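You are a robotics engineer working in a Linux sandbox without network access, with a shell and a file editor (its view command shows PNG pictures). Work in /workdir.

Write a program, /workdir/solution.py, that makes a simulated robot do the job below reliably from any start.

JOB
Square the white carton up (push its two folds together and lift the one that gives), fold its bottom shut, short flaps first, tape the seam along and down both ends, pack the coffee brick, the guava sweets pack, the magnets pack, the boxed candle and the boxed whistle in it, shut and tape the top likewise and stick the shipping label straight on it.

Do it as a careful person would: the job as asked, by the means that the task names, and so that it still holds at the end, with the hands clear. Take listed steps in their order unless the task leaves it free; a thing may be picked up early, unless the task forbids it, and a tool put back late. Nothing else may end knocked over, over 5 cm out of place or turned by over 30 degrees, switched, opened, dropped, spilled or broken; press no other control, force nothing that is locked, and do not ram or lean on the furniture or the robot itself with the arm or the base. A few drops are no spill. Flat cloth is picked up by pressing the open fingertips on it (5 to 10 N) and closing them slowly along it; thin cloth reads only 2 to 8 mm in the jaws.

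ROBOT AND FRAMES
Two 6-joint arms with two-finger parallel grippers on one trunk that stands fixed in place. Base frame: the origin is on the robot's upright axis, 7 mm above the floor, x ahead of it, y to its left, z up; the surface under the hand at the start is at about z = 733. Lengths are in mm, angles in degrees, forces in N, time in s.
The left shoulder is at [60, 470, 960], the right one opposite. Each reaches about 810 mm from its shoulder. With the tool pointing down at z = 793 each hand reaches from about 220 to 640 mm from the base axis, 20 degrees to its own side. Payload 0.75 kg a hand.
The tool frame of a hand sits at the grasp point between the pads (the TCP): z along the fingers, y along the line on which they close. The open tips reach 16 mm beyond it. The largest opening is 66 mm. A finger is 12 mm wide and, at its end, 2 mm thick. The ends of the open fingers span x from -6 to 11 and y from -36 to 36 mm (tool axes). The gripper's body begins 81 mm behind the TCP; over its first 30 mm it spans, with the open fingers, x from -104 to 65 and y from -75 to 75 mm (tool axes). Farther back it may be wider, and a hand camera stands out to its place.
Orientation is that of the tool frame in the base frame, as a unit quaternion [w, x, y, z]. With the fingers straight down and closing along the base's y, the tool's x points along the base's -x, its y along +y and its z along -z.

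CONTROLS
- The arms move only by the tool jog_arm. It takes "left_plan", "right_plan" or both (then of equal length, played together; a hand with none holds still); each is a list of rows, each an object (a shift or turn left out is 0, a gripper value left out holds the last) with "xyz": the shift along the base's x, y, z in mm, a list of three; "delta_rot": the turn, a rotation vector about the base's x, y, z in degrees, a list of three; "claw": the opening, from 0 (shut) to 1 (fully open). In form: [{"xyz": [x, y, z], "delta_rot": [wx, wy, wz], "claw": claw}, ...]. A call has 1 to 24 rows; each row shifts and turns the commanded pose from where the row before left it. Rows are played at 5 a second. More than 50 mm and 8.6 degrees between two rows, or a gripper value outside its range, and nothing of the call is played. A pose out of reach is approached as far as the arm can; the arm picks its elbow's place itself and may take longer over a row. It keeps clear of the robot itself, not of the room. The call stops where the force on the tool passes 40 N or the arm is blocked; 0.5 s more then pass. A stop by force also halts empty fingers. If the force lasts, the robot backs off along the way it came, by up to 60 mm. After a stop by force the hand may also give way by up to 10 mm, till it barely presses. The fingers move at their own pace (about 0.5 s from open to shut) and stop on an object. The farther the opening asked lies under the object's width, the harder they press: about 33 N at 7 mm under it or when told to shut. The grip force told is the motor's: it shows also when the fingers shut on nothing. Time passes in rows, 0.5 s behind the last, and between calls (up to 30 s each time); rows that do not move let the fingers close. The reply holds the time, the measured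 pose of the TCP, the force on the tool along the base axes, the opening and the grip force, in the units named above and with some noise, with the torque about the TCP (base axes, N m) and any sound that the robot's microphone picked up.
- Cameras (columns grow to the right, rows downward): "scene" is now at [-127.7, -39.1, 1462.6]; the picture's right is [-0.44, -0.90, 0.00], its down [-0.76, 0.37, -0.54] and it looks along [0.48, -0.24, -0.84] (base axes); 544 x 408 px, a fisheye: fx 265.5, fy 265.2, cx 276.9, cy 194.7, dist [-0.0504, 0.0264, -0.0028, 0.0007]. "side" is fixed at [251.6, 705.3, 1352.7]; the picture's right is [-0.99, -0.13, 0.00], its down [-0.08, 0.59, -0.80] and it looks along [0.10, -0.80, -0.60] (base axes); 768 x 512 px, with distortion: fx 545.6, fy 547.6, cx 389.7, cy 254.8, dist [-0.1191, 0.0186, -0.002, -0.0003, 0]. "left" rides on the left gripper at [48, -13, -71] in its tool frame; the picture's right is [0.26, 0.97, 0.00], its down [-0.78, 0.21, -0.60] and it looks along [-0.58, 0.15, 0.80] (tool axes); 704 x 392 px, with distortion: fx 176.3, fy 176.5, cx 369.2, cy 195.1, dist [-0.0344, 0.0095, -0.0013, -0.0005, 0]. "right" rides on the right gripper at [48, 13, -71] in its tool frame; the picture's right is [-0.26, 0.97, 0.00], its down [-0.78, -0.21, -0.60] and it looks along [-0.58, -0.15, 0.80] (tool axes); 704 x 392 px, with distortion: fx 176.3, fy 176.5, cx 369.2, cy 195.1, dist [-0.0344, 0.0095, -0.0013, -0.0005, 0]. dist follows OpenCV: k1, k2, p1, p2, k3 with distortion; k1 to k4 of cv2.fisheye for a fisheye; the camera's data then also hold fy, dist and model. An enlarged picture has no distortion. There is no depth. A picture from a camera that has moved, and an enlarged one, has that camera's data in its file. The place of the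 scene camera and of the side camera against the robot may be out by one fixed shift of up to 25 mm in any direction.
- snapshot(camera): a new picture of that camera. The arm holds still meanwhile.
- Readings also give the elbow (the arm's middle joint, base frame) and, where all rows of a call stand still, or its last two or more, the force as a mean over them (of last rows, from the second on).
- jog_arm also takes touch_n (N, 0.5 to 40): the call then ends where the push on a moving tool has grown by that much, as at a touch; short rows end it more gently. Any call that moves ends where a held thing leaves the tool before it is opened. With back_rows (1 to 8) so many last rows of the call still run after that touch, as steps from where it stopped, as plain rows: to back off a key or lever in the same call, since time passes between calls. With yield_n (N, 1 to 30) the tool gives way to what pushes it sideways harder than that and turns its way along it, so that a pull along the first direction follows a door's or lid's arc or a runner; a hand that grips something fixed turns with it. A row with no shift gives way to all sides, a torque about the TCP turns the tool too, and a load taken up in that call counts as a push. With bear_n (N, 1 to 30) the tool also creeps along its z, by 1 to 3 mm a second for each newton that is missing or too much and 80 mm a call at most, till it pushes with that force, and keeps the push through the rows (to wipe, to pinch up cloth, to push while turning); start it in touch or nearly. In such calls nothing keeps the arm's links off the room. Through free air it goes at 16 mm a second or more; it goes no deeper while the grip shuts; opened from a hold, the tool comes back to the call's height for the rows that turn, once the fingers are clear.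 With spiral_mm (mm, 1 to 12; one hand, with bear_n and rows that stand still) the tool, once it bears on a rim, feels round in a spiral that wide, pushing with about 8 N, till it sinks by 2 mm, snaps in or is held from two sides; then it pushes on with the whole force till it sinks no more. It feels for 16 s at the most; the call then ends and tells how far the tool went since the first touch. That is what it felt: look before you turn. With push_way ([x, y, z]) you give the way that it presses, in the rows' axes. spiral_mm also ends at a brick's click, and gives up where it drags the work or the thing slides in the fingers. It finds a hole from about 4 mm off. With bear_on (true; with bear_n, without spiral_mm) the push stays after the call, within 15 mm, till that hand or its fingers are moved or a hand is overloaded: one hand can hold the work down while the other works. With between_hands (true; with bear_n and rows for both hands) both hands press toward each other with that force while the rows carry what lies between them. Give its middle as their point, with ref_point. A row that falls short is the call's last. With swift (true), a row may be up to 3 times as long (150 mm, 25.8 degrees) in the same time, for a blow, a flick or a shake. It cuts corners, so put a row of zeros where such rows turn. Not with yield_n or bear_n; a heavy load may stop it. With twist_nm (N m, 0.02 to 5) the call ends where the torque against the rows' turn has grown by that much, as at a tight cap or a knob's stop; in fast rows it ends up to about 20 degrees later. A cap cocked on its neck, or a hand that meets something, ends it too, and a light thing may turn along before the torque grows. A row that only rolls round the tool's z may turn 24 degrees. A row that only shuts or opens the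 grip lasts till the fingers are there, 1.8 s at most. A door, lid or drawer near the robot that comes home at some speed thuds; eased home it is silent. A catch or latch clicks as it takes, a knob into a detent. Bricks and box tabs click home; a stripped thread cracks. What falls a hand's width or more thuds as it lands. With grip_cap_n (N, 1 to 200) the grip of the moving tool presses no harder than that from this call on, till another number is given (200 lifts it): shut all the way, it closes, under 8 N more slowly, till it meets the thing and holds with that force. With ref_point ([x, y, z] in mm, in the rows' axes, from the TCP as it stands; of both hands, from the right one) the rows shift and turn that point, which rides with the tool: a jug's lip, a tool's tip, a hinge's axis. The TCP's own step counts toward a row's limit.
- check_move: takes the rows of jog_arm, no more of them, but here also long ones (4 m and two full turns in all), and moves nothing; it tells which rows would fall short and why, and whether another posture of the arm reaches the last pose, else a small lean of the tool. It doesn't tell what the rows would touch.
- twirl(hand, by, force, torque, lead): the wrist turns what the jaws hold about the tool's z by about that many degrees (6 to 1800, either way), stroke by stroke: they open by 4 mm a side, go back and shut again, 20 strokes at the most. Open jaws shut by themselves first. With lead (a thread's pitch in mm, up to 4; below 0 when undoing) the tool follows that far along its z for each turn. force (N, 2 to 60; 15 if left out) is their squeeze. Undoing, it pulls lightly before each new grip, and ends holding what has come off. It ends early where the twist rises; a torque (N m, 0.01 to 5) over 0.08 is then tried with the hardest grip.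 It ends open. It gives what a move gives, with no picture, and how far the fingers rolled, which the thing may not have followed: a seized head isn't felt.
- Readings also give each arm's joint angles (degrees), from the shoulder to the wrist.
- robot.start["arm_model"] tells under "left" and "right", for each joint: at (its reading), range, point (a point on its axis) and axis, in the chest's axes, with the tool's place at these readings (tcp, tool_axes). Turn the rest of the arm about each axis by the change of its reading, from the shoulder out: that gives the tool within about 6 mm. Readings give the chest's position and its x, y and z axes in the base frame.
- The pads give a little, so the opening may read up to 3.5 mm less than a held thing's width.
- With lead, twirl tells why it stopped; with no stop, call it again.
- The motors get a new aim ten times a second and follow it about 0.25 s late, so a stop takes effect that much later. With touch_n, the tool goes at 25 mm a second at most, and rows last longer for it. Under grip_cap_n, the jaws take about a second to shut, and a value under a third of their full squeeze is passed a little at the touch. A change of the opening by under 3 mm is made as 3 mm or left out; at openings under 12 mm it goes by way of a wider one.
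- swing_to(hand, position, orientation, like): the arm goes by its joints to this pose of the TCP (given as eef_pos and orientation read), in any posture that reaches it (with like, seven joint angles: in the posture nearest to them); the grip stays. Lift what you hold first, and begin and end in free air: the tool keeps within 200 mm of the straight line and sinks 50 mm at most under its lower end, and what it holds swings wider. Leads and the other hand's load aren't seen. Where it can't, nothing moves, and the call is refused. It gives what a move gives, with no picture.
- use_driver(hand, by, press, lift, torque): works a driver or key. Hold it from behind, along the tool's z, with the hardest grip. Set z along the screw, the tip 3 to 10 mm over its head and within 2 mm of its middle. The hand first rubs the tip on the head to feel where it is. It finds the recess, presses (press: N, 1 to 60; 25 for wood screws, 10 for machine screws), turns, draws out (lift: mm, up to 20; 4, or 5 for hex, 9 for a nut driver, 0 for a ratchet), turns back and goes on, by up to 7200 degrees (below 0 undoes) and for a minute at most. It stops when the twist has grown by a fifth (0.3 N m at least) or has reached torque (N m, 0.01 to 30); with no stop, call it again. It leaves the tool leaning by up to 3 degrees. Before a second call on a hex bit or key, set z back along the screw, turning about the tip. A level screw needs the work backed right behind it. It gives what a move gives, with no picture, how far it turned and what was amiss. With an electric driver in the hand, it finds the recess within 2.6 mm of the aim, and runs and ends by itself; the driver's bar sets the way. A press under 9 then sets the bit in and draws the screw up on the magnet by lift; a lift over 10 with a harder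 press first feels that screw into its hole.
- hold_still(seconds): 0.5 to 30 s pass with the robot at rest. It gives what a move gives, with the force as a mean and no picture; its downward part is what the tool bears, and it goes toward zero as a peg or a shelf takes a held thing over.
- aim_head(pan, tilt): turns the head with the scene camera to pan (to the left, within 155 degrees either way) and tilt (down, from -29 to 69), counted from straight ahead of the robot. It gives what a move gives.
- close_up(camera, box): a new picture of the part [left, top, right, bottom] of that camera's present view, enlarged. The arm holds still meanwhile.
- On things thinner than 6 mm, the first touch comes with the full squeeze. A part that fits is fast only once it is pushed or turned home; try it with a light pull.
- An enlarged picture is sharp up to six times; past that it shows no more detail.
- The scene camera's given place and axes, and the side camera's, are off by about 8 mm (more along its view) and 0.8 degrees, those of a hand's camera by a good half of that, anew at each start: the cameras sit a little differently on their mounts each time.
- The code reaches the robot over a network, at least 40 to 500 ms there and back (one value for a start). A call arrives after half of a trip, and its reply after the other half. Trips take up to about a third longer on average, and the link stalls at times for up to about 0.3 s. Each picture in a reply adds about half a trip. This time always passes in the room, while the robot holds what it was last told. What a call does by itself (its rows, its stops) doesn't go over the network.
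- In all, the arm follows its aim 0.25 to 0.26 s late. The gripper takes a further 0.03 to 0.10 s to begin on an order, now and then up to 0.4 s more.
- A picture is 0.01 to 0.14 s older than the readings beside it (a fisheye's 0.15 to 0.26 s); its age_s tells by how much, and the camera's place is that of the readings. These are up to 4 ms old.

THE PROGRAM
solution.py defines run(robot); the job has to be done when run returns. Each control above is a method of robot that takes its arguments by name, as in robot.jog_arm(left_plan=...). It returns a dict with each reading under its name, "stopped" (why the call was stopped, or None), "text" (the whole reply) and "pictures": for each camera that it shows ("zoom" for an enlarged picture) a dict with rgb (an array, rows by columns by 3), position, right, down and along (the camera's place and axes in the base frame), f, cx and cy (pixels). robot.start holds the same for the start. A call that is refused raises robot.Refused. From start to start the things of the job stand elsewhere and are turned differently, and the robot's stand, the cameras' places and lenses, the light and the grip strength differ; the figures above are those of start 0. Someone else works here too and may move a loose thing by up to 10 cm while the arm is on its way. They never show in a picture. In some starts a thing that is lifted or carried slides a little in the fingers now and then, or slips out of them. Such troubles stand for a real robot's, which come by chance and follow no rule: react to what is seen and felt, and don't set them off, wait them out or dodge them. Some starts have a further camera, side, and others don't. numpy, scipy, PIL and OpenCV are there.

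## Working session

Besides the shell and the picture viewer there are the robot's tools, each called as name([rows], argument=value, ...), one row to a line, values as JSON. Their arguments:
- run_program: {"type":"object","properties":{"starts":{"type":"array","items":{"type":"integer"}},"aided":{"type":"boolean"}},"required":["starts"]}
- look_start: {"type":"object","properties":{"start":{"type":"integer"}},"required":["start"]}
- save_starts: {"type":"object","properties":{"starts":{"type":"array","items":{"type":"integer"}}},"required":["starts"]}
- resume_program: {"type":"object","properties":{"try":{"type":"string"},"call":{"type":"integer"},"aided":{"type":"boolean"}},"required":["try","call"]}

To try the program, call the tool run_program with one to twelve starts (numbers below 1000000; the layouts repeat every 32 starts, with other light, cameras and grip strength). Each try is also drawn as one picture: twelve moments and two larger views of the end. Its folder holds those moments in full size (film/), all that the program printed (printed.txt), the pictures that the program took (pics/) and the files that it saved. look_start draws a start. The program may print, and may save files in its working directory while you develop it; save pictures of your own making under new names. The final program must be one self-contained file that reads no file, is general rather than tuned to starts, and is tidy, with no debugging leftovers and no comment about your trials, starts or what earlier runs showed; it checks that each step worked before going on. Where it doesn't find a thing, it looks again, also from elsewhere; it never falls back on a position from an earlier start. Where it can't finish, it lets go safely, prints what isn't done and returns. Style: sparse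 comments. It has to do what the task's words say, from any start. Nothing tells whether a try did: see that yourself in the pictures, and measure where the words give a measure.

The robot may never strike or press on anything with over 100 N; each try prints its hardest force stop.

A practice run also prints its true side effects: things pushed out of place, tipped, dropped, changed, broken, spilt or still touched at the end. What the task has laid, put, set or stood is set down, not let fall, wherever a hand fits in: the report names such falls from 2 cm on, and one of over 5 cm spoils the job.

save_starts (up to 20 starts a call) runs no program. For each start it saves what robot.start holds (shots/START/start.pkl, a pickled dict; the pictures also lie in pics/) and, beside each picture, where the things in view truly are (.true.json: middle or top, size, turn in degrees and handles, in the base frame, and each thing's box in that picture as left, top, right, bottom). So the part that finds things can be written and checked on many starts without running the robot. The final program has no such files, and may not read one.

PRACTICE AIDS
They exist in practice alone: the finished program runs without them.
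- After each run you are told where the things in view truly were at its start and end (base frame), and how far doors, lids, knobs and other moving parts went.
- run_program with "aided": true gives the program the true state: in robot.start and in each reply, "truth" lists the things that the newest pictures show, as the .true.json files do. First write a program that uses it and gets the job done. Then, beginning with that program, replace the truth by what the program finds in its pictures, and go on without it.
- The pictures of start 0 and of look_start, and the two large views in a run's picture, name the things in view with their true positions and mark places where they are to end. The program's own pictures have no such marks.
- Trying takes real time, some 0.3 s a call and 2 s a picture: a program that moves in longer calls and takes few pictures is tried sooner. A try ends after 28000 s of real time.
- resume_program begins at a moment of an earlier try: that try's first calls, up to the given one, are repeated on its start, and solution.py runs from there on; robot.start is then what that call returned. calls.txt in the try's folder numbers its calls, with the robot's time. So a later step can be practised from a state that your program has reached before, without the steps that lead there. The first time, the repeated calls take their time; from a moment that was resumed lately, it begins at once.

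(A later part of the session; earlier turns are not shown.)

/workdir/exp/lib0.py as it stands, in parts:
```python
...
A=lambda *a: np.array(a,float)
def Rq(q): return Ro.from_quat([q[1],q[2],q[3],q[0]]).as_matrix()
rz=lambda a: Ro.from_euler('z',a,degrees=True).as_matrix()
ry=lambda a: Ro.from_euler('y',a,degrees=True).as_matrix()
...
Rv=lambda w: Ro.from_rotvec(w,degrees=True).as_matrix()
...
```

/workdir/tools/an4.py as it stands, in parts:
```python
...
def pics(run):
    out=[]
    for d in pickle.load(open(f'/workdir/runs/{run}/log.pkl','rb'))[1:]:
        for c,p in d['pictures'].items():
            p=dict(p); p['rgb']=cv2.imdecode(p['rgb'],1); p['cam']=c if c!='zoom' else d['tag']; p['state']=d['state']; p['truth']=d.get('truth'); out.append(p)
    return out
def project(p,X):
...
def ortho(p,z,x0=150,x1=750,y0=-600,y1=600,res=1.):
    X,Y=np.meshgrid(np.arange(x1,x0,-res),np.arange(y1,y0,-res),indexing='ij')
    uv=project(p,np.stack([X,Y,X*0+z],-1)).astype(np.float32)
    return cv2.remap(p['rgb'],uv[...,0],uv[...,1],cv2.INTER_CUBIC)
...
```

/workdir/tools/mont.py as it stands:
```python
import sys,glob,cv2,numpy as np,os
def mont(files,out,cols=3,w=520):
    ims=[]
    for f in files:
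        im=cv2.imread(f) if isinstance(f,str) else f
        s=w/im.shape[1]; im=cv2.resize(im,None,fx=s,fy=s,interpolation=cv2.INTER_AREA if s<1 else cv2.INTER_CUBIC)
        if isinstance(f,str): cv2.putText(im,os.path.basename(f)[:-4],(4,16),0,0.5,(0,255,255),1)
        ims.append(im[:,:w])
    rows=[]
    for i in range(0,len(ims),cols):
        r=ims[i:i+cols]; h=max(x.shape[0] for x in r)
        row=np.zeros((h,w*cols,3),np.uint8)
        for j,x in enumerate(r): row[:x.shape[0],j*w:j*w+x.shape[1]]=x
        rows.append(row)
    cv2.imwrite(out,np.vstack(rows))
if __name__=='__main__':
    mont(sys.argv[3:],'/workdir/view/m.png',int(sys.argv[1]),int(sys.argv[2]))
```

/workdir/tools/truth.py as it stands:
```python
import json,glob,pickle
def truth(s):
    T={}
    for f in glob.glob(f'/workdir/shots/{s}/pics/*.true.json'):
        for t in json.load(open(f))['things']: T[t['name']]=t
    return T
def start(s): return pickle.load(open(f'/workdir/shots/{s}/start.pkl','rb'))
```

View /workdir/view/m.png

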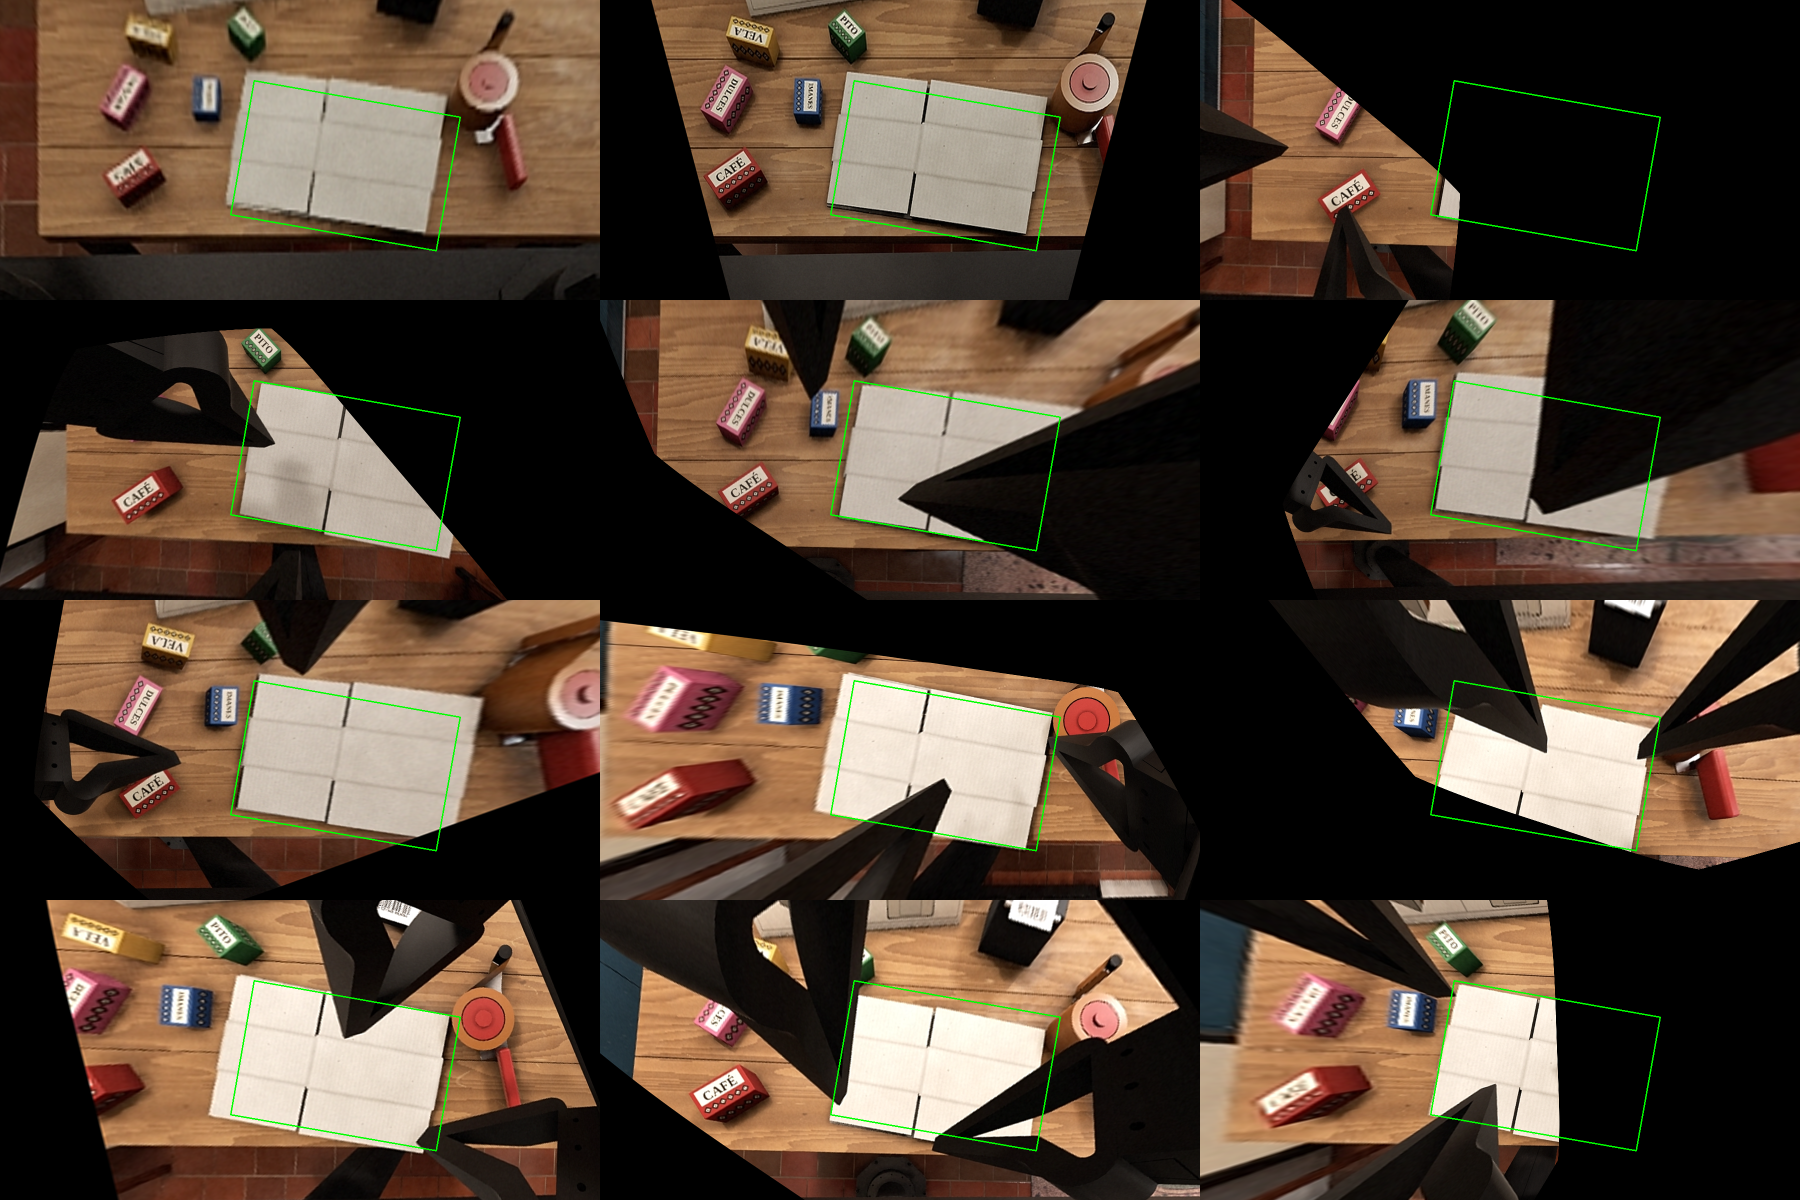

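```bash
cd /workdir; cat > tools/an5.py <<'E'
exec(open('/workdir/tools/an4.py').read().split("if __name__")[0])
from scipy.optimize import least_squares
np.set_printoptions(precision=2)
def moved(p,x):
    R=Rv(x[3:6]); q=dict(p); q['position']=p['position']+x[:3]
    for k in ('right','down','along'): q[k]=R@p[k]
    return q
def corners(t):
    return np.array([[a,b,c] for a in(-.5,.5) for b in(-.5,.5) for c in(-.5,.5)])*t['size']@rz(t['yaw']).T+t['centre']
def fit_boxes(ps):
    def res(x):
        o=[]
        for p in ps:
            H,W=p['rgb'].shape[:2]
            for t in p['truth']:
                if 'box' in t and 'size' in t and 'carton' not in t['name'] and 'leaf' not in t['name'] and 'gun' not in t['name']:
                    b=t['box']
                    if min(b)<=0 or b[2]>=W-1 or b[3]>=H-1: continue
                    uv=project(moved(p,x),corners(t)); o+=list(np.r_[uv.min(0),uv.max(0)]-b)
        return np.array(o)
    r=least_squares(res,np.zeros(6),loss='soft_l1'); return r.x,r.fun
X1,Y1=850,650
def feat(p,z,res=1.5):
    o=ortho(p,z,100,X1,-650,Y1,res)
    hsv=cv2.cvtColor(cv2.GaussianBlur(o,(0,0),2),cv2.COLOR_RGB2HSV)
    m=((hsv[...,0]>=8)&(hsv[...,0]<=19)&(hsv[...,1]>60)&(hsv[...,1]<190)&(hsv[...,2]>60)).astype(np.uint8)
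    X,Y=np.meshgrid(np.arange(X1,100,-res),np.arange(Y1,-650,-res),indexing='ij')
    uv=project(p,np.stack([X,Y,X*0+z],-1)); a=np.gradient(uv,axis=0); b=np.gradient(uv,axis=1)
    m&=np.abs(a[...,0]*b[...,1]-a[...,1]*b[...,0])/res**2>.15
    m=cv2.erode(m,np.ones((7,7),np.uint8)).astype(np.float32)
    g=np.log(o.astype(np.float32).sum(2)+10)
    f=cv2.GaussianBlur(g,(0,0),.8)-cv2.GaussianBlur(g*m,(0,0),3.5)/(cv2.GaussianBlur(m,(0,0),3.5)+1e-4)
    f=np.tanh(f/.05)*m
    return f,m
def match(fa,ma,fb,mb,half,search,step,thr,res=1.5):
    out=[]
    cov=cv2.blur(ma,(2*half+1,2*half+1)); fbp=np.pad(fb,search)
    for i in range(half,fa.shape[0]-half,step):
        for j in range(half,fa.shape[1]-half,step):
            if cov[i,j]<.7: continue
            w=fbp[i-half:i+half+1+2*search,j-half:j+half+1+2*search]
            c=cv2.matchTemplate(w,fa[i-half:i+half+1,j-half:j+half+1],cv2.TM_CCORR_NORMED)
            _,v,_,(u,t)=cv2.minMaxLoc(c)
            if v<thr or v>.999 or min(u,t)==0 or max(u,t)==2*search: continue
            du=(c[t,u-1]-c[t,u+1])/(2*(c[t,u-1]+c[t,u+1]-2*v)-1e-9); dt=(c[t-1,u]-c[t+1,u])/(2*(c[t-1,u]+c[t+1,u]-2*v)-1e-9)
            out.append([X1-i*res,Y1-j*res,X1-(i+t+dt-search)*res,Y1-(j+u+du-search)*res,v])
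    return np.array(out).reshape(-1,5)
def register(p,ref,z):
    x=np.zeros(6)
    for it,(half,search,step,thr) in enumerate(((20,36,12,.35),(16,8,12,.4),(14,3,10,.5))):
        q=moved(p,x); f,m=feat(q,z); M=match(f,m,*ref,half,search,step,thr)
        if len(M)<12: return None,0,0
        H,inl=(cv2.estimateAffine2D if it==0 else cv2.findHomography)(M[:,:2].copy(),M[:,2:4].copy(),method=cv2.RANSAC,ransacReprojThreshold=[5,2.5,2][it])
        M=M[inl[:,0]>0]
        if len(M)<10: return None,0,0
        uv=project(q,np.c_[M[:,:2],M[:,0]*0+z]); W=np.c_[M[:,2:4],M[:,0]*0+z]
        r=least_squares(lambda x:np.r_[(project(moved(p,x),W)-uv).ravel(),x[:3]/[3,10,100][it],x[3:]/[1,3,30][it]],x,loss='soft_l1'); x=r.x
    return x,len(M),r.fun.std()
if __name__=='__main__':
  out={}
  for s in (1,3,25):
    P=pics(f'006_start{s}'); T=truth(s); zt=T['coffee brick']['foot_top_z'][0]
    Z=[p for p in P if p['cam']=='zoom scene']
    x,f=fit_boxes(Z); print('scene',x,f.std(),len(f),f.reshape(-1,4).mean(0))
    F=[feat(moved(p,x),zt) for p in Z]; m=sum(a[1] for a in F); ref=(sum(a[0] for a in F)/np.maximum(m,1),np.minimum(m,1))
    cv2.imwrite('view/m.png',ref[0]*127+127)
    for p in P:
        if p['cam'] in('left','right'):
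            t=time.time(); x,n,e=register(p,ref,zt)
            if s==1: print(p['cam'],x,n,'%.2f'%e,p['state'][p['cam']+'_joint angles'],'%.1f'%(time.time()-t))
            if n>40: out.setdefault((s,p['cam']),[]).append((x,n,{k:v for k,v in p.items() if k not in('rgb','truth')}))
  pickle.dump(out,open('view/reg.pkl','wb'))
E
python3 tools/an5.py
```

```text
scene [0. 0. 0. 0. 0. 0.] nan 0 [nan nan nan nan]
left [24.02 16.59 -1.56  1.45 -0.21  0.84] 328 0.45 [29.0, -2.3, 0.0, 127.3, -18.1, 38.7, 171.9] 0.7
left [28.35 19.98 -1.77  1.59  0.34  0.99] 187 0.29 [37.6, 41.1, 0.0, 54.6, 27.0, 78.1, 140.5] 0.4
left [22.87 15.48 -2.4   1.55 -0.65  1.02] 305 0.31 [49.9, -8.3, 0.0, 114.5, -1.2, 57.5, 2.4] 0.5
left [20.65 10.14  0.88  1.6   1.02 -0.8 ] 186 0.34 [8.9, 16.1, 0.0, 120.0, 55.0, 80.6, -18.8] 0.4
left [20.95 13.09 -1.65  1.24  1.3  -0.75] 375 0.40 [1.2, 18.1, 0.0, 99.2, 55.2, 78.6, 12.8] 0.5
left [18.84 13.11 -1.31  1.63  0.42  0.42] 191 0.43 [29.0, -9.3, 0.0, 135.3, 24.2, 43.2, -94.9] 0.4
left [25.98 14.73 -3.04  1.19  0.36 -0.1 ] 299 0.33 [46.5, 15.8, 0.0, 109.2, 33.8, 40.0, 88.6] 0.4
left [29.64 13.69 -0.85  1.66 -0.72  1.59] 343 0.33 [63.2, 23.4, 0.0, 72.5, -4.4, 77.5, 51.9] 0.6
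left [23.03 10.24  0.47 -0.87 -0.85 -0.72] 184 0.38 [34.3, -4.3, 0.0, 140.7, 137.2, 17.1, 56.1] 0.5
left [27.39 18.08 -1.15  1.41  0.11  0.56] 147 0.39 [43.9, 26.4, 0.0, 86.1, 19.6, 59.0, 143.6] 0.3
left [22.53 20.2  -2.36  1.49  0.51  0.56] 229 0.52 [18.1, 31.9, 0.0, 71.5, 33.4, 85.8, 119.9] 0.5
left [ -3.24   9.37 -16.66   1.52  -4.88  -0.54] 27 0.46 [34.4, -1.8, 0.0, 124.2, 67.3, 45.1, 136.8] 0.2
left [26.94 22.44  2.75  1.08 -0.54  1.52] 280 0.29 [42.4, 42.8, 0.0, 50.9, -4.2, 79.9, 174.5] 0.4
left [22.67 12.23 -1.31 -0.19  0.44 -0.94] 82 0.31 [24.7, 19.7, 0.0, 117.6, 100.0, 45.1, 97.2] 0.3
left [23.51 14.17 -4.76  1.77  1.84 -0.72] 86 0.35 [4.6, 24.7, 0.0, 100.5, 45.7, 93.9, 109.4] 0.3
left [32.2  15.65  4.77  0.34 -1.25  1.7 ] 102 0.26 [63.9, 33.3, 0.0, 76.1, -47.9, 60.6, 157.1] 0.3
left [24.12 17.41 -2.14  1.58  0.5   0.68] 252 0.49 [24.0, 15.5, 0.0, 102.1, 5.4, 51.3, 159.8] 0.4
left [26.79 16.38 -2.83  1.65  0.94  0.31] 449 0.49 [25.7, 33.7, 0.0, 73.2, 35.0, 71.2, 70.1] 0.5
left [21.21 13.42 -0.11  0.69  0.95 -1.27] 162 0.43 [10.3, 19.9, 0.0, 101.9, 76.9, 61.2, -8.6] 0.3
left [30.35 16.46 -0.95  1.33 -0.29  1.43] 216 0.24 [55.1, 31.1, 0.0, 65.4, -1.8, 55.0, 126.7] 0.4
left [24.52 16.86 -5.59  1.31  0.18 -0.29] 106 0.22 [45.7, 24.7, 0.0, 84.5, 56.3, 57.9, 122.5] 0.4
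left [27.   17.66 -2.89  1.88 -0.22  1.12] 197 0.34 [40.4, 16.3, 0.0, 81.4, 11.9, 84.2, 106.6] 0.4
right [31.02 19.39  1.61 -1.88  0.24  2.46] 120 0.47 [8.1, 17.0, 0.0, 104.7, 37.9, 53.1, 151.3] 0.4
right [28.69 20.21  2.84 -1.9  -2.5   2.26] 188 0.15 [52.4, 13.6, 0.0, 100.4, -11.9, 59.1, 61.7] 0.4
right [32.23 21.02 -2.34 -2.96 -0.56  1.99] 256 0.37 [-0.4, 22.1, 0.0, 88.4, 49.9, 95.1, 48.9] 0.4
right [28.29 17.95 -4.57 -2.21 -2.35  1.42] 240 0.28 [57.5, 26.6, 0.0, 70.0, 19.9, 73.9, 76.5] 0.4
right [26.16 22.99  4.3  -2.16 -1.94  1.44] 87 0.34 [41.3, 31.1, 0.0, 79.1, 16.7, 53.0, -73.9] 0.3
right [24.51 19.98  4.1  -1.82 -1.46  2.23] 592 0.38 [43.8, 11.3, 0.0, 94.0, -10.0, 50.2, -161.3] 0.7
right [23.02 23.83 -0.15 -0.91 -2.    3.32] 53 0.10 [81.4, 21.3, 0.0, 96.7, -72.5, 77.9, -13.4] 0.4
right [24.95 16.03 -4.29 -2.76 -1.91  2.05] 133 0.17 [49.6, 39.9, 0.0, 85.0, 70.6, 56.8, 10.3] 0.3
right [28.88 17.54  0.93 -2.29 -0.73  2.53] 69 0.20 [31.4, 17.3, 0.0, 96.7, 32.7, 61.5, 155.0] 0.3
right [30.21 23.01  3.68 -2.28 -2.27  1.84] 280 0.23 [31.8, 18.7, 0.0, 82.5, -9.4, 64.8, 12.4] 0.4
right [26.02 17.39 -2.72 -2.58 -1.55  1.95] 299 0.26 [45.9, 21.4, 0.0, 86.1, 44.1, 40.4, 71.5] 0.5
right [24.94 23.63  4.66 -2.27 -1.38  2.02] 174 0.29 [32.3, 1.9, 0.0, 109.6, -34.1, 39.0, 159.8] 0.4
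right [29.91 19.03 -0.89 -2.38 -2.31  1.42] 117 0.20 [53.0, 9.7, 0.0, 90.0, 0.2, 80.8, 117.6] 0.3
right [27.21 18.11 -2.17 -2.66 -1.4   1.91] 372 0.40 [41.9, 39.5, 0.0, 69.6, 41.6, 49.3, 65.1] 0.4
right [23.9  16.34 -0.82 -2.32 -0.59  2.71] 254 0.46 [38.9, 7.1, 0.0, 125.9, 130.7, 11.4, -2.2] 0.4
right [26.73 16.63  1.83 -1.98 -1.08  2.65] 103 0.30 [33.9, 0.4, 0.0, 127.4, 21.8, 33.7, 141.9] 0.4
right [27.24 17.53  3.07 -1.9  -1.23  2.4 ] 359 0.30 [38.2, -6.5, 0.0, 129.6, -8.5, 33.2, 165.1] 0.6
right [29.   14.24 -2.3  -2.46 -1.69  1.93] 132 0.26 [29.1, -1.6, 0.0, 117.3, 45.8, 65.5, 30.1] 0.4
right [25.82 20.   -1.95 -2.8  -1.46  1.38] 204 0.34 [35.7, 38.7, 0.0, 61.8, 62.4, 56.9, 21.0] 0.4
right [19.98 25.5   4.71 -1.65 -2.62  1.81] 50 0.23 [70.0, 12.0, 0.0, 91.2, -23.1, 63.6, -63.9] 0.3
right [23.48 20.56  1.85 -1.73 -2.16  2.11] 90 0.13 [71.9, 6.0, 0.0, 110.8, -39.0, 56.6, -161.5] 0.3
right [22.34 20.3   1.23 -1.29 -2.8   1.52] 142 0.37 [62.6, 42.6, 0.0, 57.9, -1.8, 63.2, -28.9] 0.4
scene [0. 0. 0. 0. 0. 0.] nan 0 [nan nan nan nan]
scene [0. 0. 0. 0. 0. 0.] nan 0 [nan nan nan nan]
numpy/_core/_methods.py:222: RuntimeWarning: Degrees of freedom <= 0 for slice
  ret = _var(a, axis=axis, dtype=dtype, out=out, ddof=ddof,
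numpy/_core/_methods.py:180: RuntimeWarning: invalid value encountered in divide
  arrmean = um.true_divide(arrmean, div, out=arrmean,
numpy/_core/_methods.py:214: RuntimeWarning: invalid value encountered in scalar divide
  ret = ret.dtype.type(ret / rcount)
/workdir/tools/an5.py:64: RuntimeWarning: Mean of empty slice.
  x,f=fit_boxes(Z); print('scene',x,f.std(),len(f),f.reshape(-1,4).mean(0))
numpy/_core/_methods.py:136: RuntimeWarning: invalid value encountered in divide
  ret = um.true_divide(
[ WARN:0@1.157] global loadsave.cpp:1063 imwrite_ Unsupported depth image for selected encoder is fallbacked to CV_8U.
```

```bash
cd /workdir; cat > tools/an6.py <<'E'
exec(open('/workdir/tools/an5.py').read().split("if __name__=='__main__':\n  out")[0])
def simil(p,x):
    R=Rv(x[3:6]); c=A(400,0,750); q=dict(p); q['position']=c+x[:3]+(1+x[6]/1000)*R@(p['position']-c)
    for k in ('right','down','along'): q[k]=R@p[k]
    return q
out={}
for s in (1,3,25):
    P=pics(f'006_start{s}'); T=truth(s); zt=T['coffee brick']['foot_top_z'][0]
    Z=[p for p in P if p['cam']=='zoom scene']; S=start(s)
    xs=np.zeros(6)
    # true pose of start pictures from their boxes
    st=[]
    for c in ('left','right','side'):
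        p=dict(S['pictures'][c]); p['truth']=json.load(open(f'shots/{s}/pics/000_{c}.true.json'))['things']
        x,f=fit_boxes([p]); print(c,x,len(f),f.std() if len(f) else 0,f.reshape(-1,4).mean(0) if len(f) else 0)
E
python3 tools/an6.py 2>&1 | grep -v Warn
```

```text
left [5.01 3.89 4.43 1.11 0.5  0.47] 20 3.4676740974601237 [-2.85 -1.86  0.43  0.42]
right [  1.93 -13.05  -8.56  -0.44  -3.44   1.27] 16 14.200147967424208 [-10.13  -4.17   5.83   9.4 ]
side [  3.17 -11.23 -23.89   1.17   0.68   0.44] 24 0.7172330906265794 [-0.28 -0.21  0.29  0.08]
left [-0.01 -3.74  7.63  2.5   0.85  0.43] 20 13.757215957451551 [-0.31 -1.15 11.45  8.72]
right [ 3.22 -8.76  3.21 -1.46  1.1  -0.29] 12 0.29387168011110804 [-0.18 -0.07  0.14 -0.01]
side [ 24.1   15.13 -12.62   0.23   0.15  -0.26] 24 0.46989809533842625 [ 0.07 -0.1  -0.05  0.14]
left [-30.76 -20.45 -20.97   4.04  -7.81   2.73] 12 4.375231282579062 [-0.4  -0.87  2.29  4.94]
right [ 4.84 -2.43 -1.32  0.29 -1.19 -0.11] 12 2.1159729884553253 [-0.36 -0.93  2.22  0.2 ]
side [-9.06 17.32 -7.62 -0.28 -0.88  0.02] 24 0.6420593074917709 [-0.25 -0.52  0.22  0.51]
```

```bash
cd /workdir; cat > tools/an6.py <<'E'
exec(open('/workdir/tools/an5.py').read().split("if __name__=='__main__':\n  out")[0])
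I=[0,1,3,4,5,6]
def simil(p,x):
    R=Rv(x[3:6]); c=A(400,0,750); q=dict(p); q['position']=c+x[:3]+(1+x[6]/1000)*R@(p['position']-c)
    for k in ('right','down','along'): q[k]=R@p[k]
    return q
def chain(h,q):
    s=-1 if h=='left' else 1
    q1,q2,_,q4,q5,q6,q7=q
    sh=A(60,-470*s,960); R=rz(s*q1); a1=A(0,0,s); a2=R[:,1]; e=sh+R@ry(q2)@A(59.55,0,300)
    R=R@ry(q2+q4); w=e+R@A(0,0,300); a4=s*R[:,2]; R=R@rz(s*q5); a5=R[:,1]; R=R@ry(q6); a6=s*R[:,2]; R=R@rz(s*q7)
    pts=np.array([sh,sh,e,w,w,w]); ax=np.array([a1,a2,a2,a4,a5,a6])
    ms=[(1,.8,sh+.69*(e-sh)),(2,.79,e+.35*(w-e)),(3,.32,e+.84*(w-e)),(4,.41,w+R[:,2]*47),(5,.62,w+R@A(-8,0,105))]
    tau=np.array([sum(np.cross(c-pts[j],[0,0,-9.81e-3*m])@ax[j] for k,m,c in ms if k>=j) for j in range(6)])
    return pts,ax,tau,w+R@A(0,0,199.7),R
out=pickle.load(open('view/reg.pkl','rb'))
Rc=lambda p:np.stack([p['right'],p['down'],p['along']],1)
SS=(1,3,25)
rows=[];names={}
def col(n): return names.setdefault(n,len(names))
import sys
mode=sys.argv[1]
def sk(v): return np.array([[0,-v[2],v[1]],[v[2],0,-v[0]],[-v[1],v[0],0]])
meta=[]
for (s,h),L in out.items():
    for x,n,p in L:
        if n<80: continue
        q=p['state'][h+'_joint angles']; pts,ax,tau,tcp,R=chain(h,q); c=p['position']
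        J=np.array([np.r_[np.cross(a,c-o)*np.pi/180,a] for a,o in zip(ax,pts)]).T
        r={}
        for k in range(3):
            e=np.eye(3)[k]; r[col((s,'T',k))]=np.r_[e,0,0,0]; r[col((s,'R',k))]=np.r_[np.cross(e,c-A(400,0,750))*np.pi/180,e]
            r[col((s,h,'mt',k))]=np.r_[R[:,k],0,0,0]; r[col((s,h,'mr',k))]=np.r_[0,0,0,R[:,k]]
        r[col((s,'S',0))]=np.r_[(c-A(400,0,750))/1000,0,0,0]
        for j in range(6):
            r[col((s,h,'off',j))]=J[:,j]
            if 'g' in mode: r[col(('sag',j))]=J[:,j]*tau[j]
            if 'G' in mode: r[col((s,h,'sag',j))]=J[:,j]*tau[j]
            if 'b' in mode: r[col(('bl',j))]=J[:,j]*np.tanh(tau[j]/.03)
            if 'B' in mode: r[col((s,h,'bl',j))]=J[:,j]*np.tanh(tau[j]/.03)
        rows.append((r,x)); meta.append((s,h,q,tau,J))
M=np.zeros((len(rows),6,len(names))); y=np.array([x for r,x in rows])
for i,(r,x) in enumerate(rows):
    for k,v in r.items(): M[i,:,k]=v
w=A(1,1,1,4,4,4); pri=np.array([{'T':50,'R':3,'S':50,'mt':3,'mr':.4,'off':1,'sag':20,'bl':5}[n[-2]] for n in names])
sol=np.linalg.lstsq(np.r_[(M*w[:,None]).reshape(-1,len(names)),np.diag(1/pri)],np.r_[(y*w).ravel(),pri*0],rcond=None)[0]
res=y-M@sol; print('res',res.std(0))
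G={}
for n,k in names.items(): G.setdefault(n[:-1],[]).append(sol[k])
if 'p' in mode:
    for n,v in G.items(): print(n,np.array(v))
if 'v' in mode:
    img=np.full((900,1500,3),255,np.uint8)
    for (s,h,q,tau,J),r in zip(meta,res):
        e=np.linalg.solve(J,r)
        for j in range(6):
            ox,oy=250+500*(j%3),225+450*(j//3); sc=[1,25,50,250,220,4000][j]
            ee=e[j]+sum(G[k][j]*f for k,f in ((('sag',),tau[j]),(('bl',),np.tanh(tau[j]/.03))) if k in G)
            cv2.line(img,(ox-240,oy),(ox+240,oy),(0,0,0));cv2.line(img,(ox,oy-200),(ox,oy+200),(0,0,0))
            cv2.circle(img,(int(ox+tau[j]*sc),int(oy-ee*70)),3,[(255,0,0),(0,160,0),(0,0,255)][SS.index(s)],-1 if h=='left' else 1)
    cv2.imwrite('view/m.png',img)
E
for m in x g b G GB gbpv; do echo $m; python3 tools/an6.py $m; done
```

```text
x
res [1.21 1.18 0.86 0.22 0.21 0.13]
g
res [1.22 1.18 0.82 0.21 0.21 0.13]
b
res [1.21 1.18 0.86 0.22 0.21 0.13]
G
res [1.21 1.16 0.76 0.21 0.2  0.13]
GB
res [1.21 1.16 0.76 0.21 0.19 0.13]
gbpv
res [1.21 1.18 0.82 0.22 0.21 0.13]
(1, 'T') [31.13 13.61  5.09]
(1, 'R') [-0.35 -0.72  0.57]
(1, 'left', 'mt') [-0.56 -2.13  0.2 ]
(1, 'left', 'mr') [-0.23  0.15 -0.16]
(1, 'S') [-5.78]
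(1, 'left', 'off') [ 0.21 -0.27  0.54 -1.66  1.15  1.21]
('sag',) [ 0.   -0.01 -0.08  0.06  0.25 -1.19]
('bl',) [-0.    0.49 -0.03  0.03 -0.03  0.  ]
(1, 'right', 'mt') [-2.17  1.97 -3.8 ]
(1, 'right', 'mr') [ 0.27 -0.34  0.01]
(1, 'right', 'off') [ 1.02  0.36  0.19 -2.1  -0.37  0.34]
(3, 'T') [-6.96  5.19  0.96]
(3, 'R') [0.42 0.12 0.16]
(3, 'left', 'mt') [ 6.66 -3.52 -2.9 ]
(3, 'left', 'mr') [-0.07  0.07 -0.12]
(3, 'S') [8.5]
(3, 'left', 'off') [ 1.07  0.23 -0.31 -2.09  1.4   0.82]
(3, 'right', 'mt') [ 5.02  3.06 -2.84]
(3, 'right', 'mr') [0.11 0.03 0.06]
(3, 'right', 'off') [-0.26 -0.45  0.62 -0.21  2.01  0.57]
(25, 'T') [  4.46 -16.15  -0.25]
(25, 'R') [ 0.15  0.1  -0.51]
(25, 'left', 'mt') [ 0.9  -2.61  5.11]
(25, 'left', 'mr') [ 0.07 -0.31 -0.36]
(25, 'S') [-5.13]
(25, 'left', 'off') [ 1.66  0.36 -0.99 -3.95 -1.49  2.41]
(25, 'right', 'mt') [-4.55 -2.71  2.71]
(25, 'right', 'mr') [ 0.15 -0.53  0.07]
(25, 'right', 'off') [-0.1  -0.22 -0.05 -0.89 -0.64  0.35]
```

View /workdir/view/m.png

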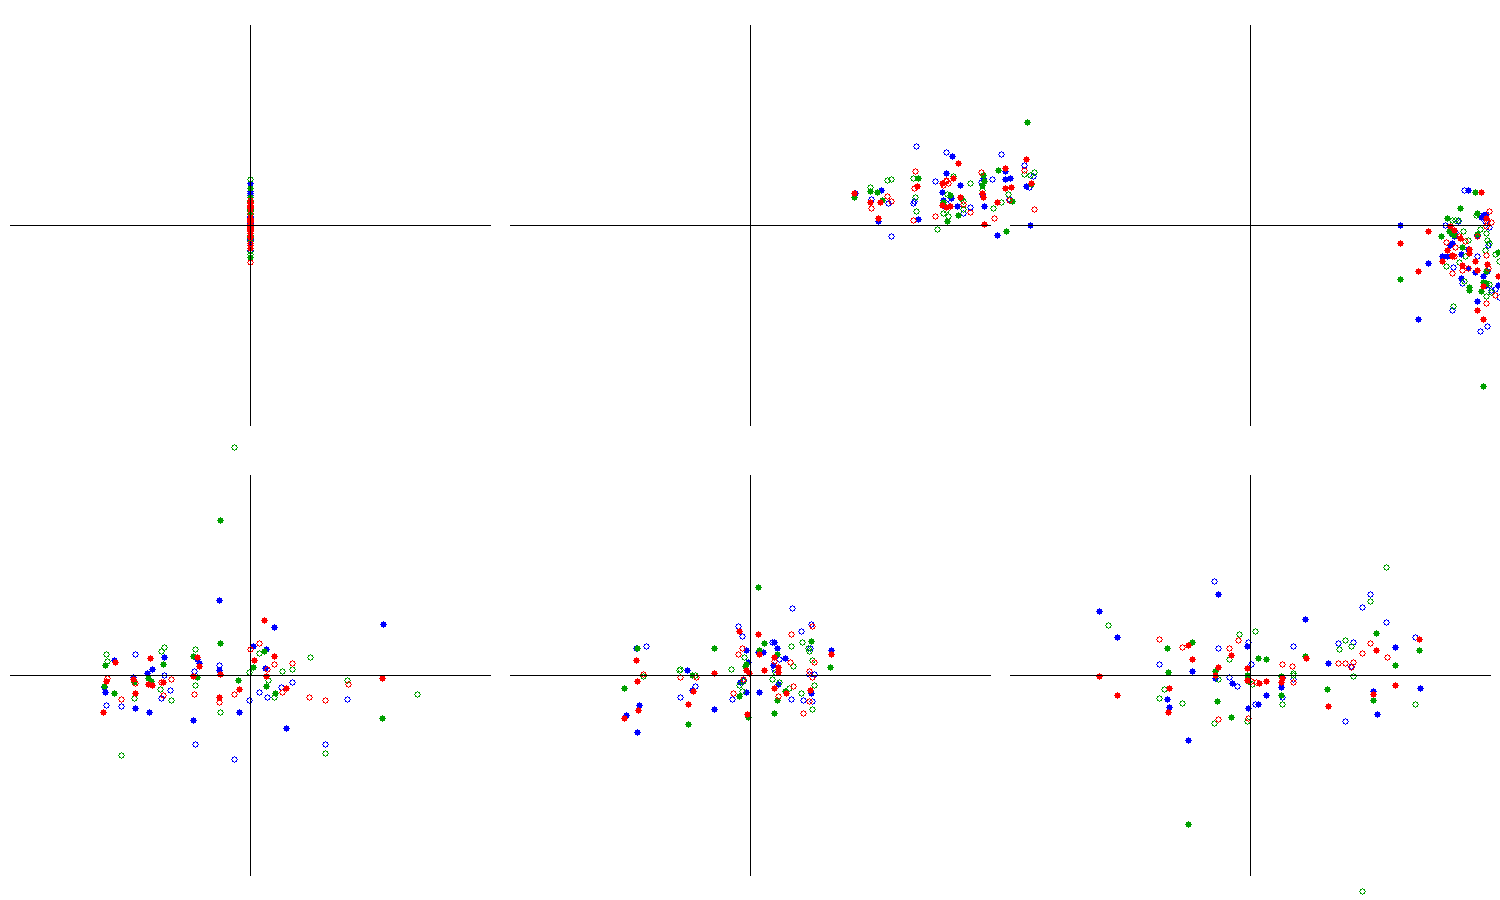

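```bash
cd /workdir; cat > tools/t.py <<'E'
exec(open('/workdir/tools/an4.py').read().split("if __name__")[0])
ims=[]
for s in (1,3,25):
  P=pics(f'006_start{s}')
  for h in ('left','right'):
    L=[p for p in P if p['cam']==h][:8]
    m=np.max([p['rgb'].max(2) for p in L],0); p=L[0]
    R=Rq(p['state'][h+'_orientation']); t=np.array(p['state'][h+'_eef_pos'])
    print(h,R.T@(p['position']-t),(R.T@p['right']).round(3).tolist(),(R.T@p['along']).round(3).tolist(),p['f'],p['cx'],p['cy'],m.shape,p['model'])
    uv=project(p,np.array([[x,y,16] for x in(-6,6) for y in(-33,33)])@R.T+t)
    c=uv.mean(0).astype(int); w=int(np.ptp(uv[:,0])*.8); x0=c[0]-w; y0=max(c[1]-w//2,0); k=700/(2*w)
    im=cv2.cvtColor(cv2.resize(m[y0:y0+w,x0:x0+2*w],None,fx=k,fy=k,interpolation=cv2.INTER_CUBIC),cv2.COLOR_GRAY2BGR)
    for u in uv: cv2.circle(im,(int((u[0]-x0+.5)*k),int((u[1]-y0+.5)*k)),3,(0,0,255),-1)
    ims.append(im)
mont(ims,'view/m.png',2,700)
for s in range(0,32,2):
    d=start(s); print(s,[(c,p['rgb'].shape[:2],p['f'],p['model'][0]) for c,p in d['pictures'].items() if c!='right'], Rq(d['left_orientation']).T@(d['pictures']['left']['position']-d['left_eef_pos']),Rq(d['left_orientation']).T@d['pictures']['left']['along'],d['pictures']['scene']['position'])
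E
python3 tools/t.py
```

```text
left [ 48.4 -12.1 -72.1] [0.254, 0.967, -0.002] [-0.576, 0.153, 0.803] 176.3 369.2 195.1 (392, 704) radial
right [ 47.6  13.7 -71.6] [-0.257, 0.966, 0.0] [-0.577, -0.153, 0.802] 176.3 369.2 195.1 (392, 704) radial
left [ 48.5 -11.7 -71.9] [0.257, 0.966, -0.0] [-0.577, 0.154, 0.802] 176.3 369.2 195.1 (392, 704) radial
right [ 47.6  13.7 -71.7] [-0.256, 0.967, -0.003] [-0.579, -0.151, 0.801] 176.3 369.2 195.1 (392, 704) radial
left [ 48.1 -12.2 -72.1] [0.254, 0.967, -0.002] [-0.576, 0.153, 0.803] 176.3 369.2 195.1 (392, 704) radial
right [ 47.3  13.5 -71.9] [-0.257, 0.966, -0.001] [-0.575, -0.152, 0.804] 176.3 369.2 195.1 (392, 704) radial
0 [('scene', (408, 544), 265.5, 'f'), ('left', (392, 704), 176.3, 'r'), ('side', (512, 768), 545.6, 'r')] [ 48. -12. -72.] [-0.6  0.2  0.8] [-127.7  -39.1 1462.6]
2 [('scene', (408, 544), 265.5, 'f'), ('left', (392, 704), 176.3, 'r'), ('side', (512, 768), 626.4, 'r')] [ 48.3 -11.8 -72.3] [-0.6  0.2  0.8] [-138.3    2.6 1447.1]
4 [('scene', (408, 544), 265.5, 'f'), ('left', (392, 704), 176.3, 'r'), ('side', (512, 768), 474.1, 'r')] [ 48.3 -12.2 -72. ] [-0.6  0.2  0.8] [-133.5   24.3 1453.2]
6 [('scene', (408, 544), 265.5, 'f'), ('left', (392, 704), 176.3, 'r'), ('side', (512, 768), 626.4, 'r')] [ 48.1 -11.6 -72.1] [-0.6  0.2  0.8] [-111.3   21.1 1472.8]
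8 [('scene', (408, 544), 265.5, 'f'), ('left', (392, 704), 176.3, 'r'), ('side', (512, 768), 507.2, 'r')] [ 48.1 -11.9 -72. ] [-0.6  0.2  0.8] [-108.3    4.  1473.7]
10 [('scene', (408, 544), 265.5, 'f'), ('left', (392, 704), 176.3, 'r'), ('side', (512, 768), 626.4, 'r')] [ 48.3 -12.  -71.9] [-0.6  0.2  0.8] [-138.3    1.8 1447.2]
12 [('scene', (408, 544), 265.5, 'f'), ('left', (392, 704), 176.3, 'r'), ('side', (512, 768), 626.4, 'r')] [ 48.1 -11.9 -72. ] [-0.6  0.2  0.8] [-138.5    5.8 1447.1]
14 [('scene', (408, 544), 265.5, 'f'), ('left', (392, 704), 176.3, 'r'), ('side', (512, 768), 626.4, 'r')] [ 48.3 -11.8 -71.6] [-0.6  0.2  0.8] [-127.6  -52.4 1469.5]
16 [('scene', (408, 544), 265.5, 'f'), ('left', (392, 704), 176.3, 'r'), ('side', (512, 768), 576.6, 'r')] [ 48.3 -12.  -72.3] [-0.6  0.2  0.8] [ -90.   -25.9 1510. ]
18 [('scene', (408, 544), 265.5, 'f'), ('left', (392, 704), 176.3, 'r'), ('side', (512, 768), 505.9, 'r')] [ 48.4 -11.8 -71.6] [-0.6  0.2  0.8] [-116.2   15.6 1466.2]
20 [('scene', (408, 544), 265.5, 'f'), ('left', (392, 704), 176.3, 'r'), ('side', (512, 768), 626.4, 'r')] [ 48.3 -12.  -72. ] [-0.6  0.2  0.8] [-138.3    2.6 1447.1]
22 [('scene', (408, 544), 265.5, 'f'), ('left', (392, 704), 176.3, 'r'), ('side', (512, 768), 626.4, 'r')] [ 48.2 -11.9 -71.9] [-0.6  0.2  0.8] [-139.1   30.4 1451. ]
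24 [('scene', (408, 544), 265.5, 'f'), ('left', (392, 704), 176.3, 'r'), ('side', (512, 768), 626.4, 'r')] [ 48.2 -12.2 -71.6] [-0.6  0.2  0.8] [-145.6   30.9 1447.1]
26 [('scene', (408, 544), 265.5, 'f'), ('left', (392, 704), 176.3, 'r'), ('side', (512, 768), 490.2, 'r')] [ 48.  -11.8 -71.9] [-0.6  0.2  0.8] [-143.1   25.5 1447.1]
28 [('scene', (408, 544), 265.5, 'f'), ('left', (392, 704), 176.3, 'r'), ('side', (512, 768), 514.0, 'r')] [ 48.4 -12.1 -72. ] [-0.6  0.2  0.8] [ -94.9  -20.2 1496.8]
30 [('scene', (408, 544), 265.5, 'f'), ('left', (392, 704), 176.3, 'r'), ('side', (512, 768), 588.5, 'r')] [ 47.9 -11.9 -71.8] [-0.6  0.2  0.8] [-127.3   10.  1455.4]
```

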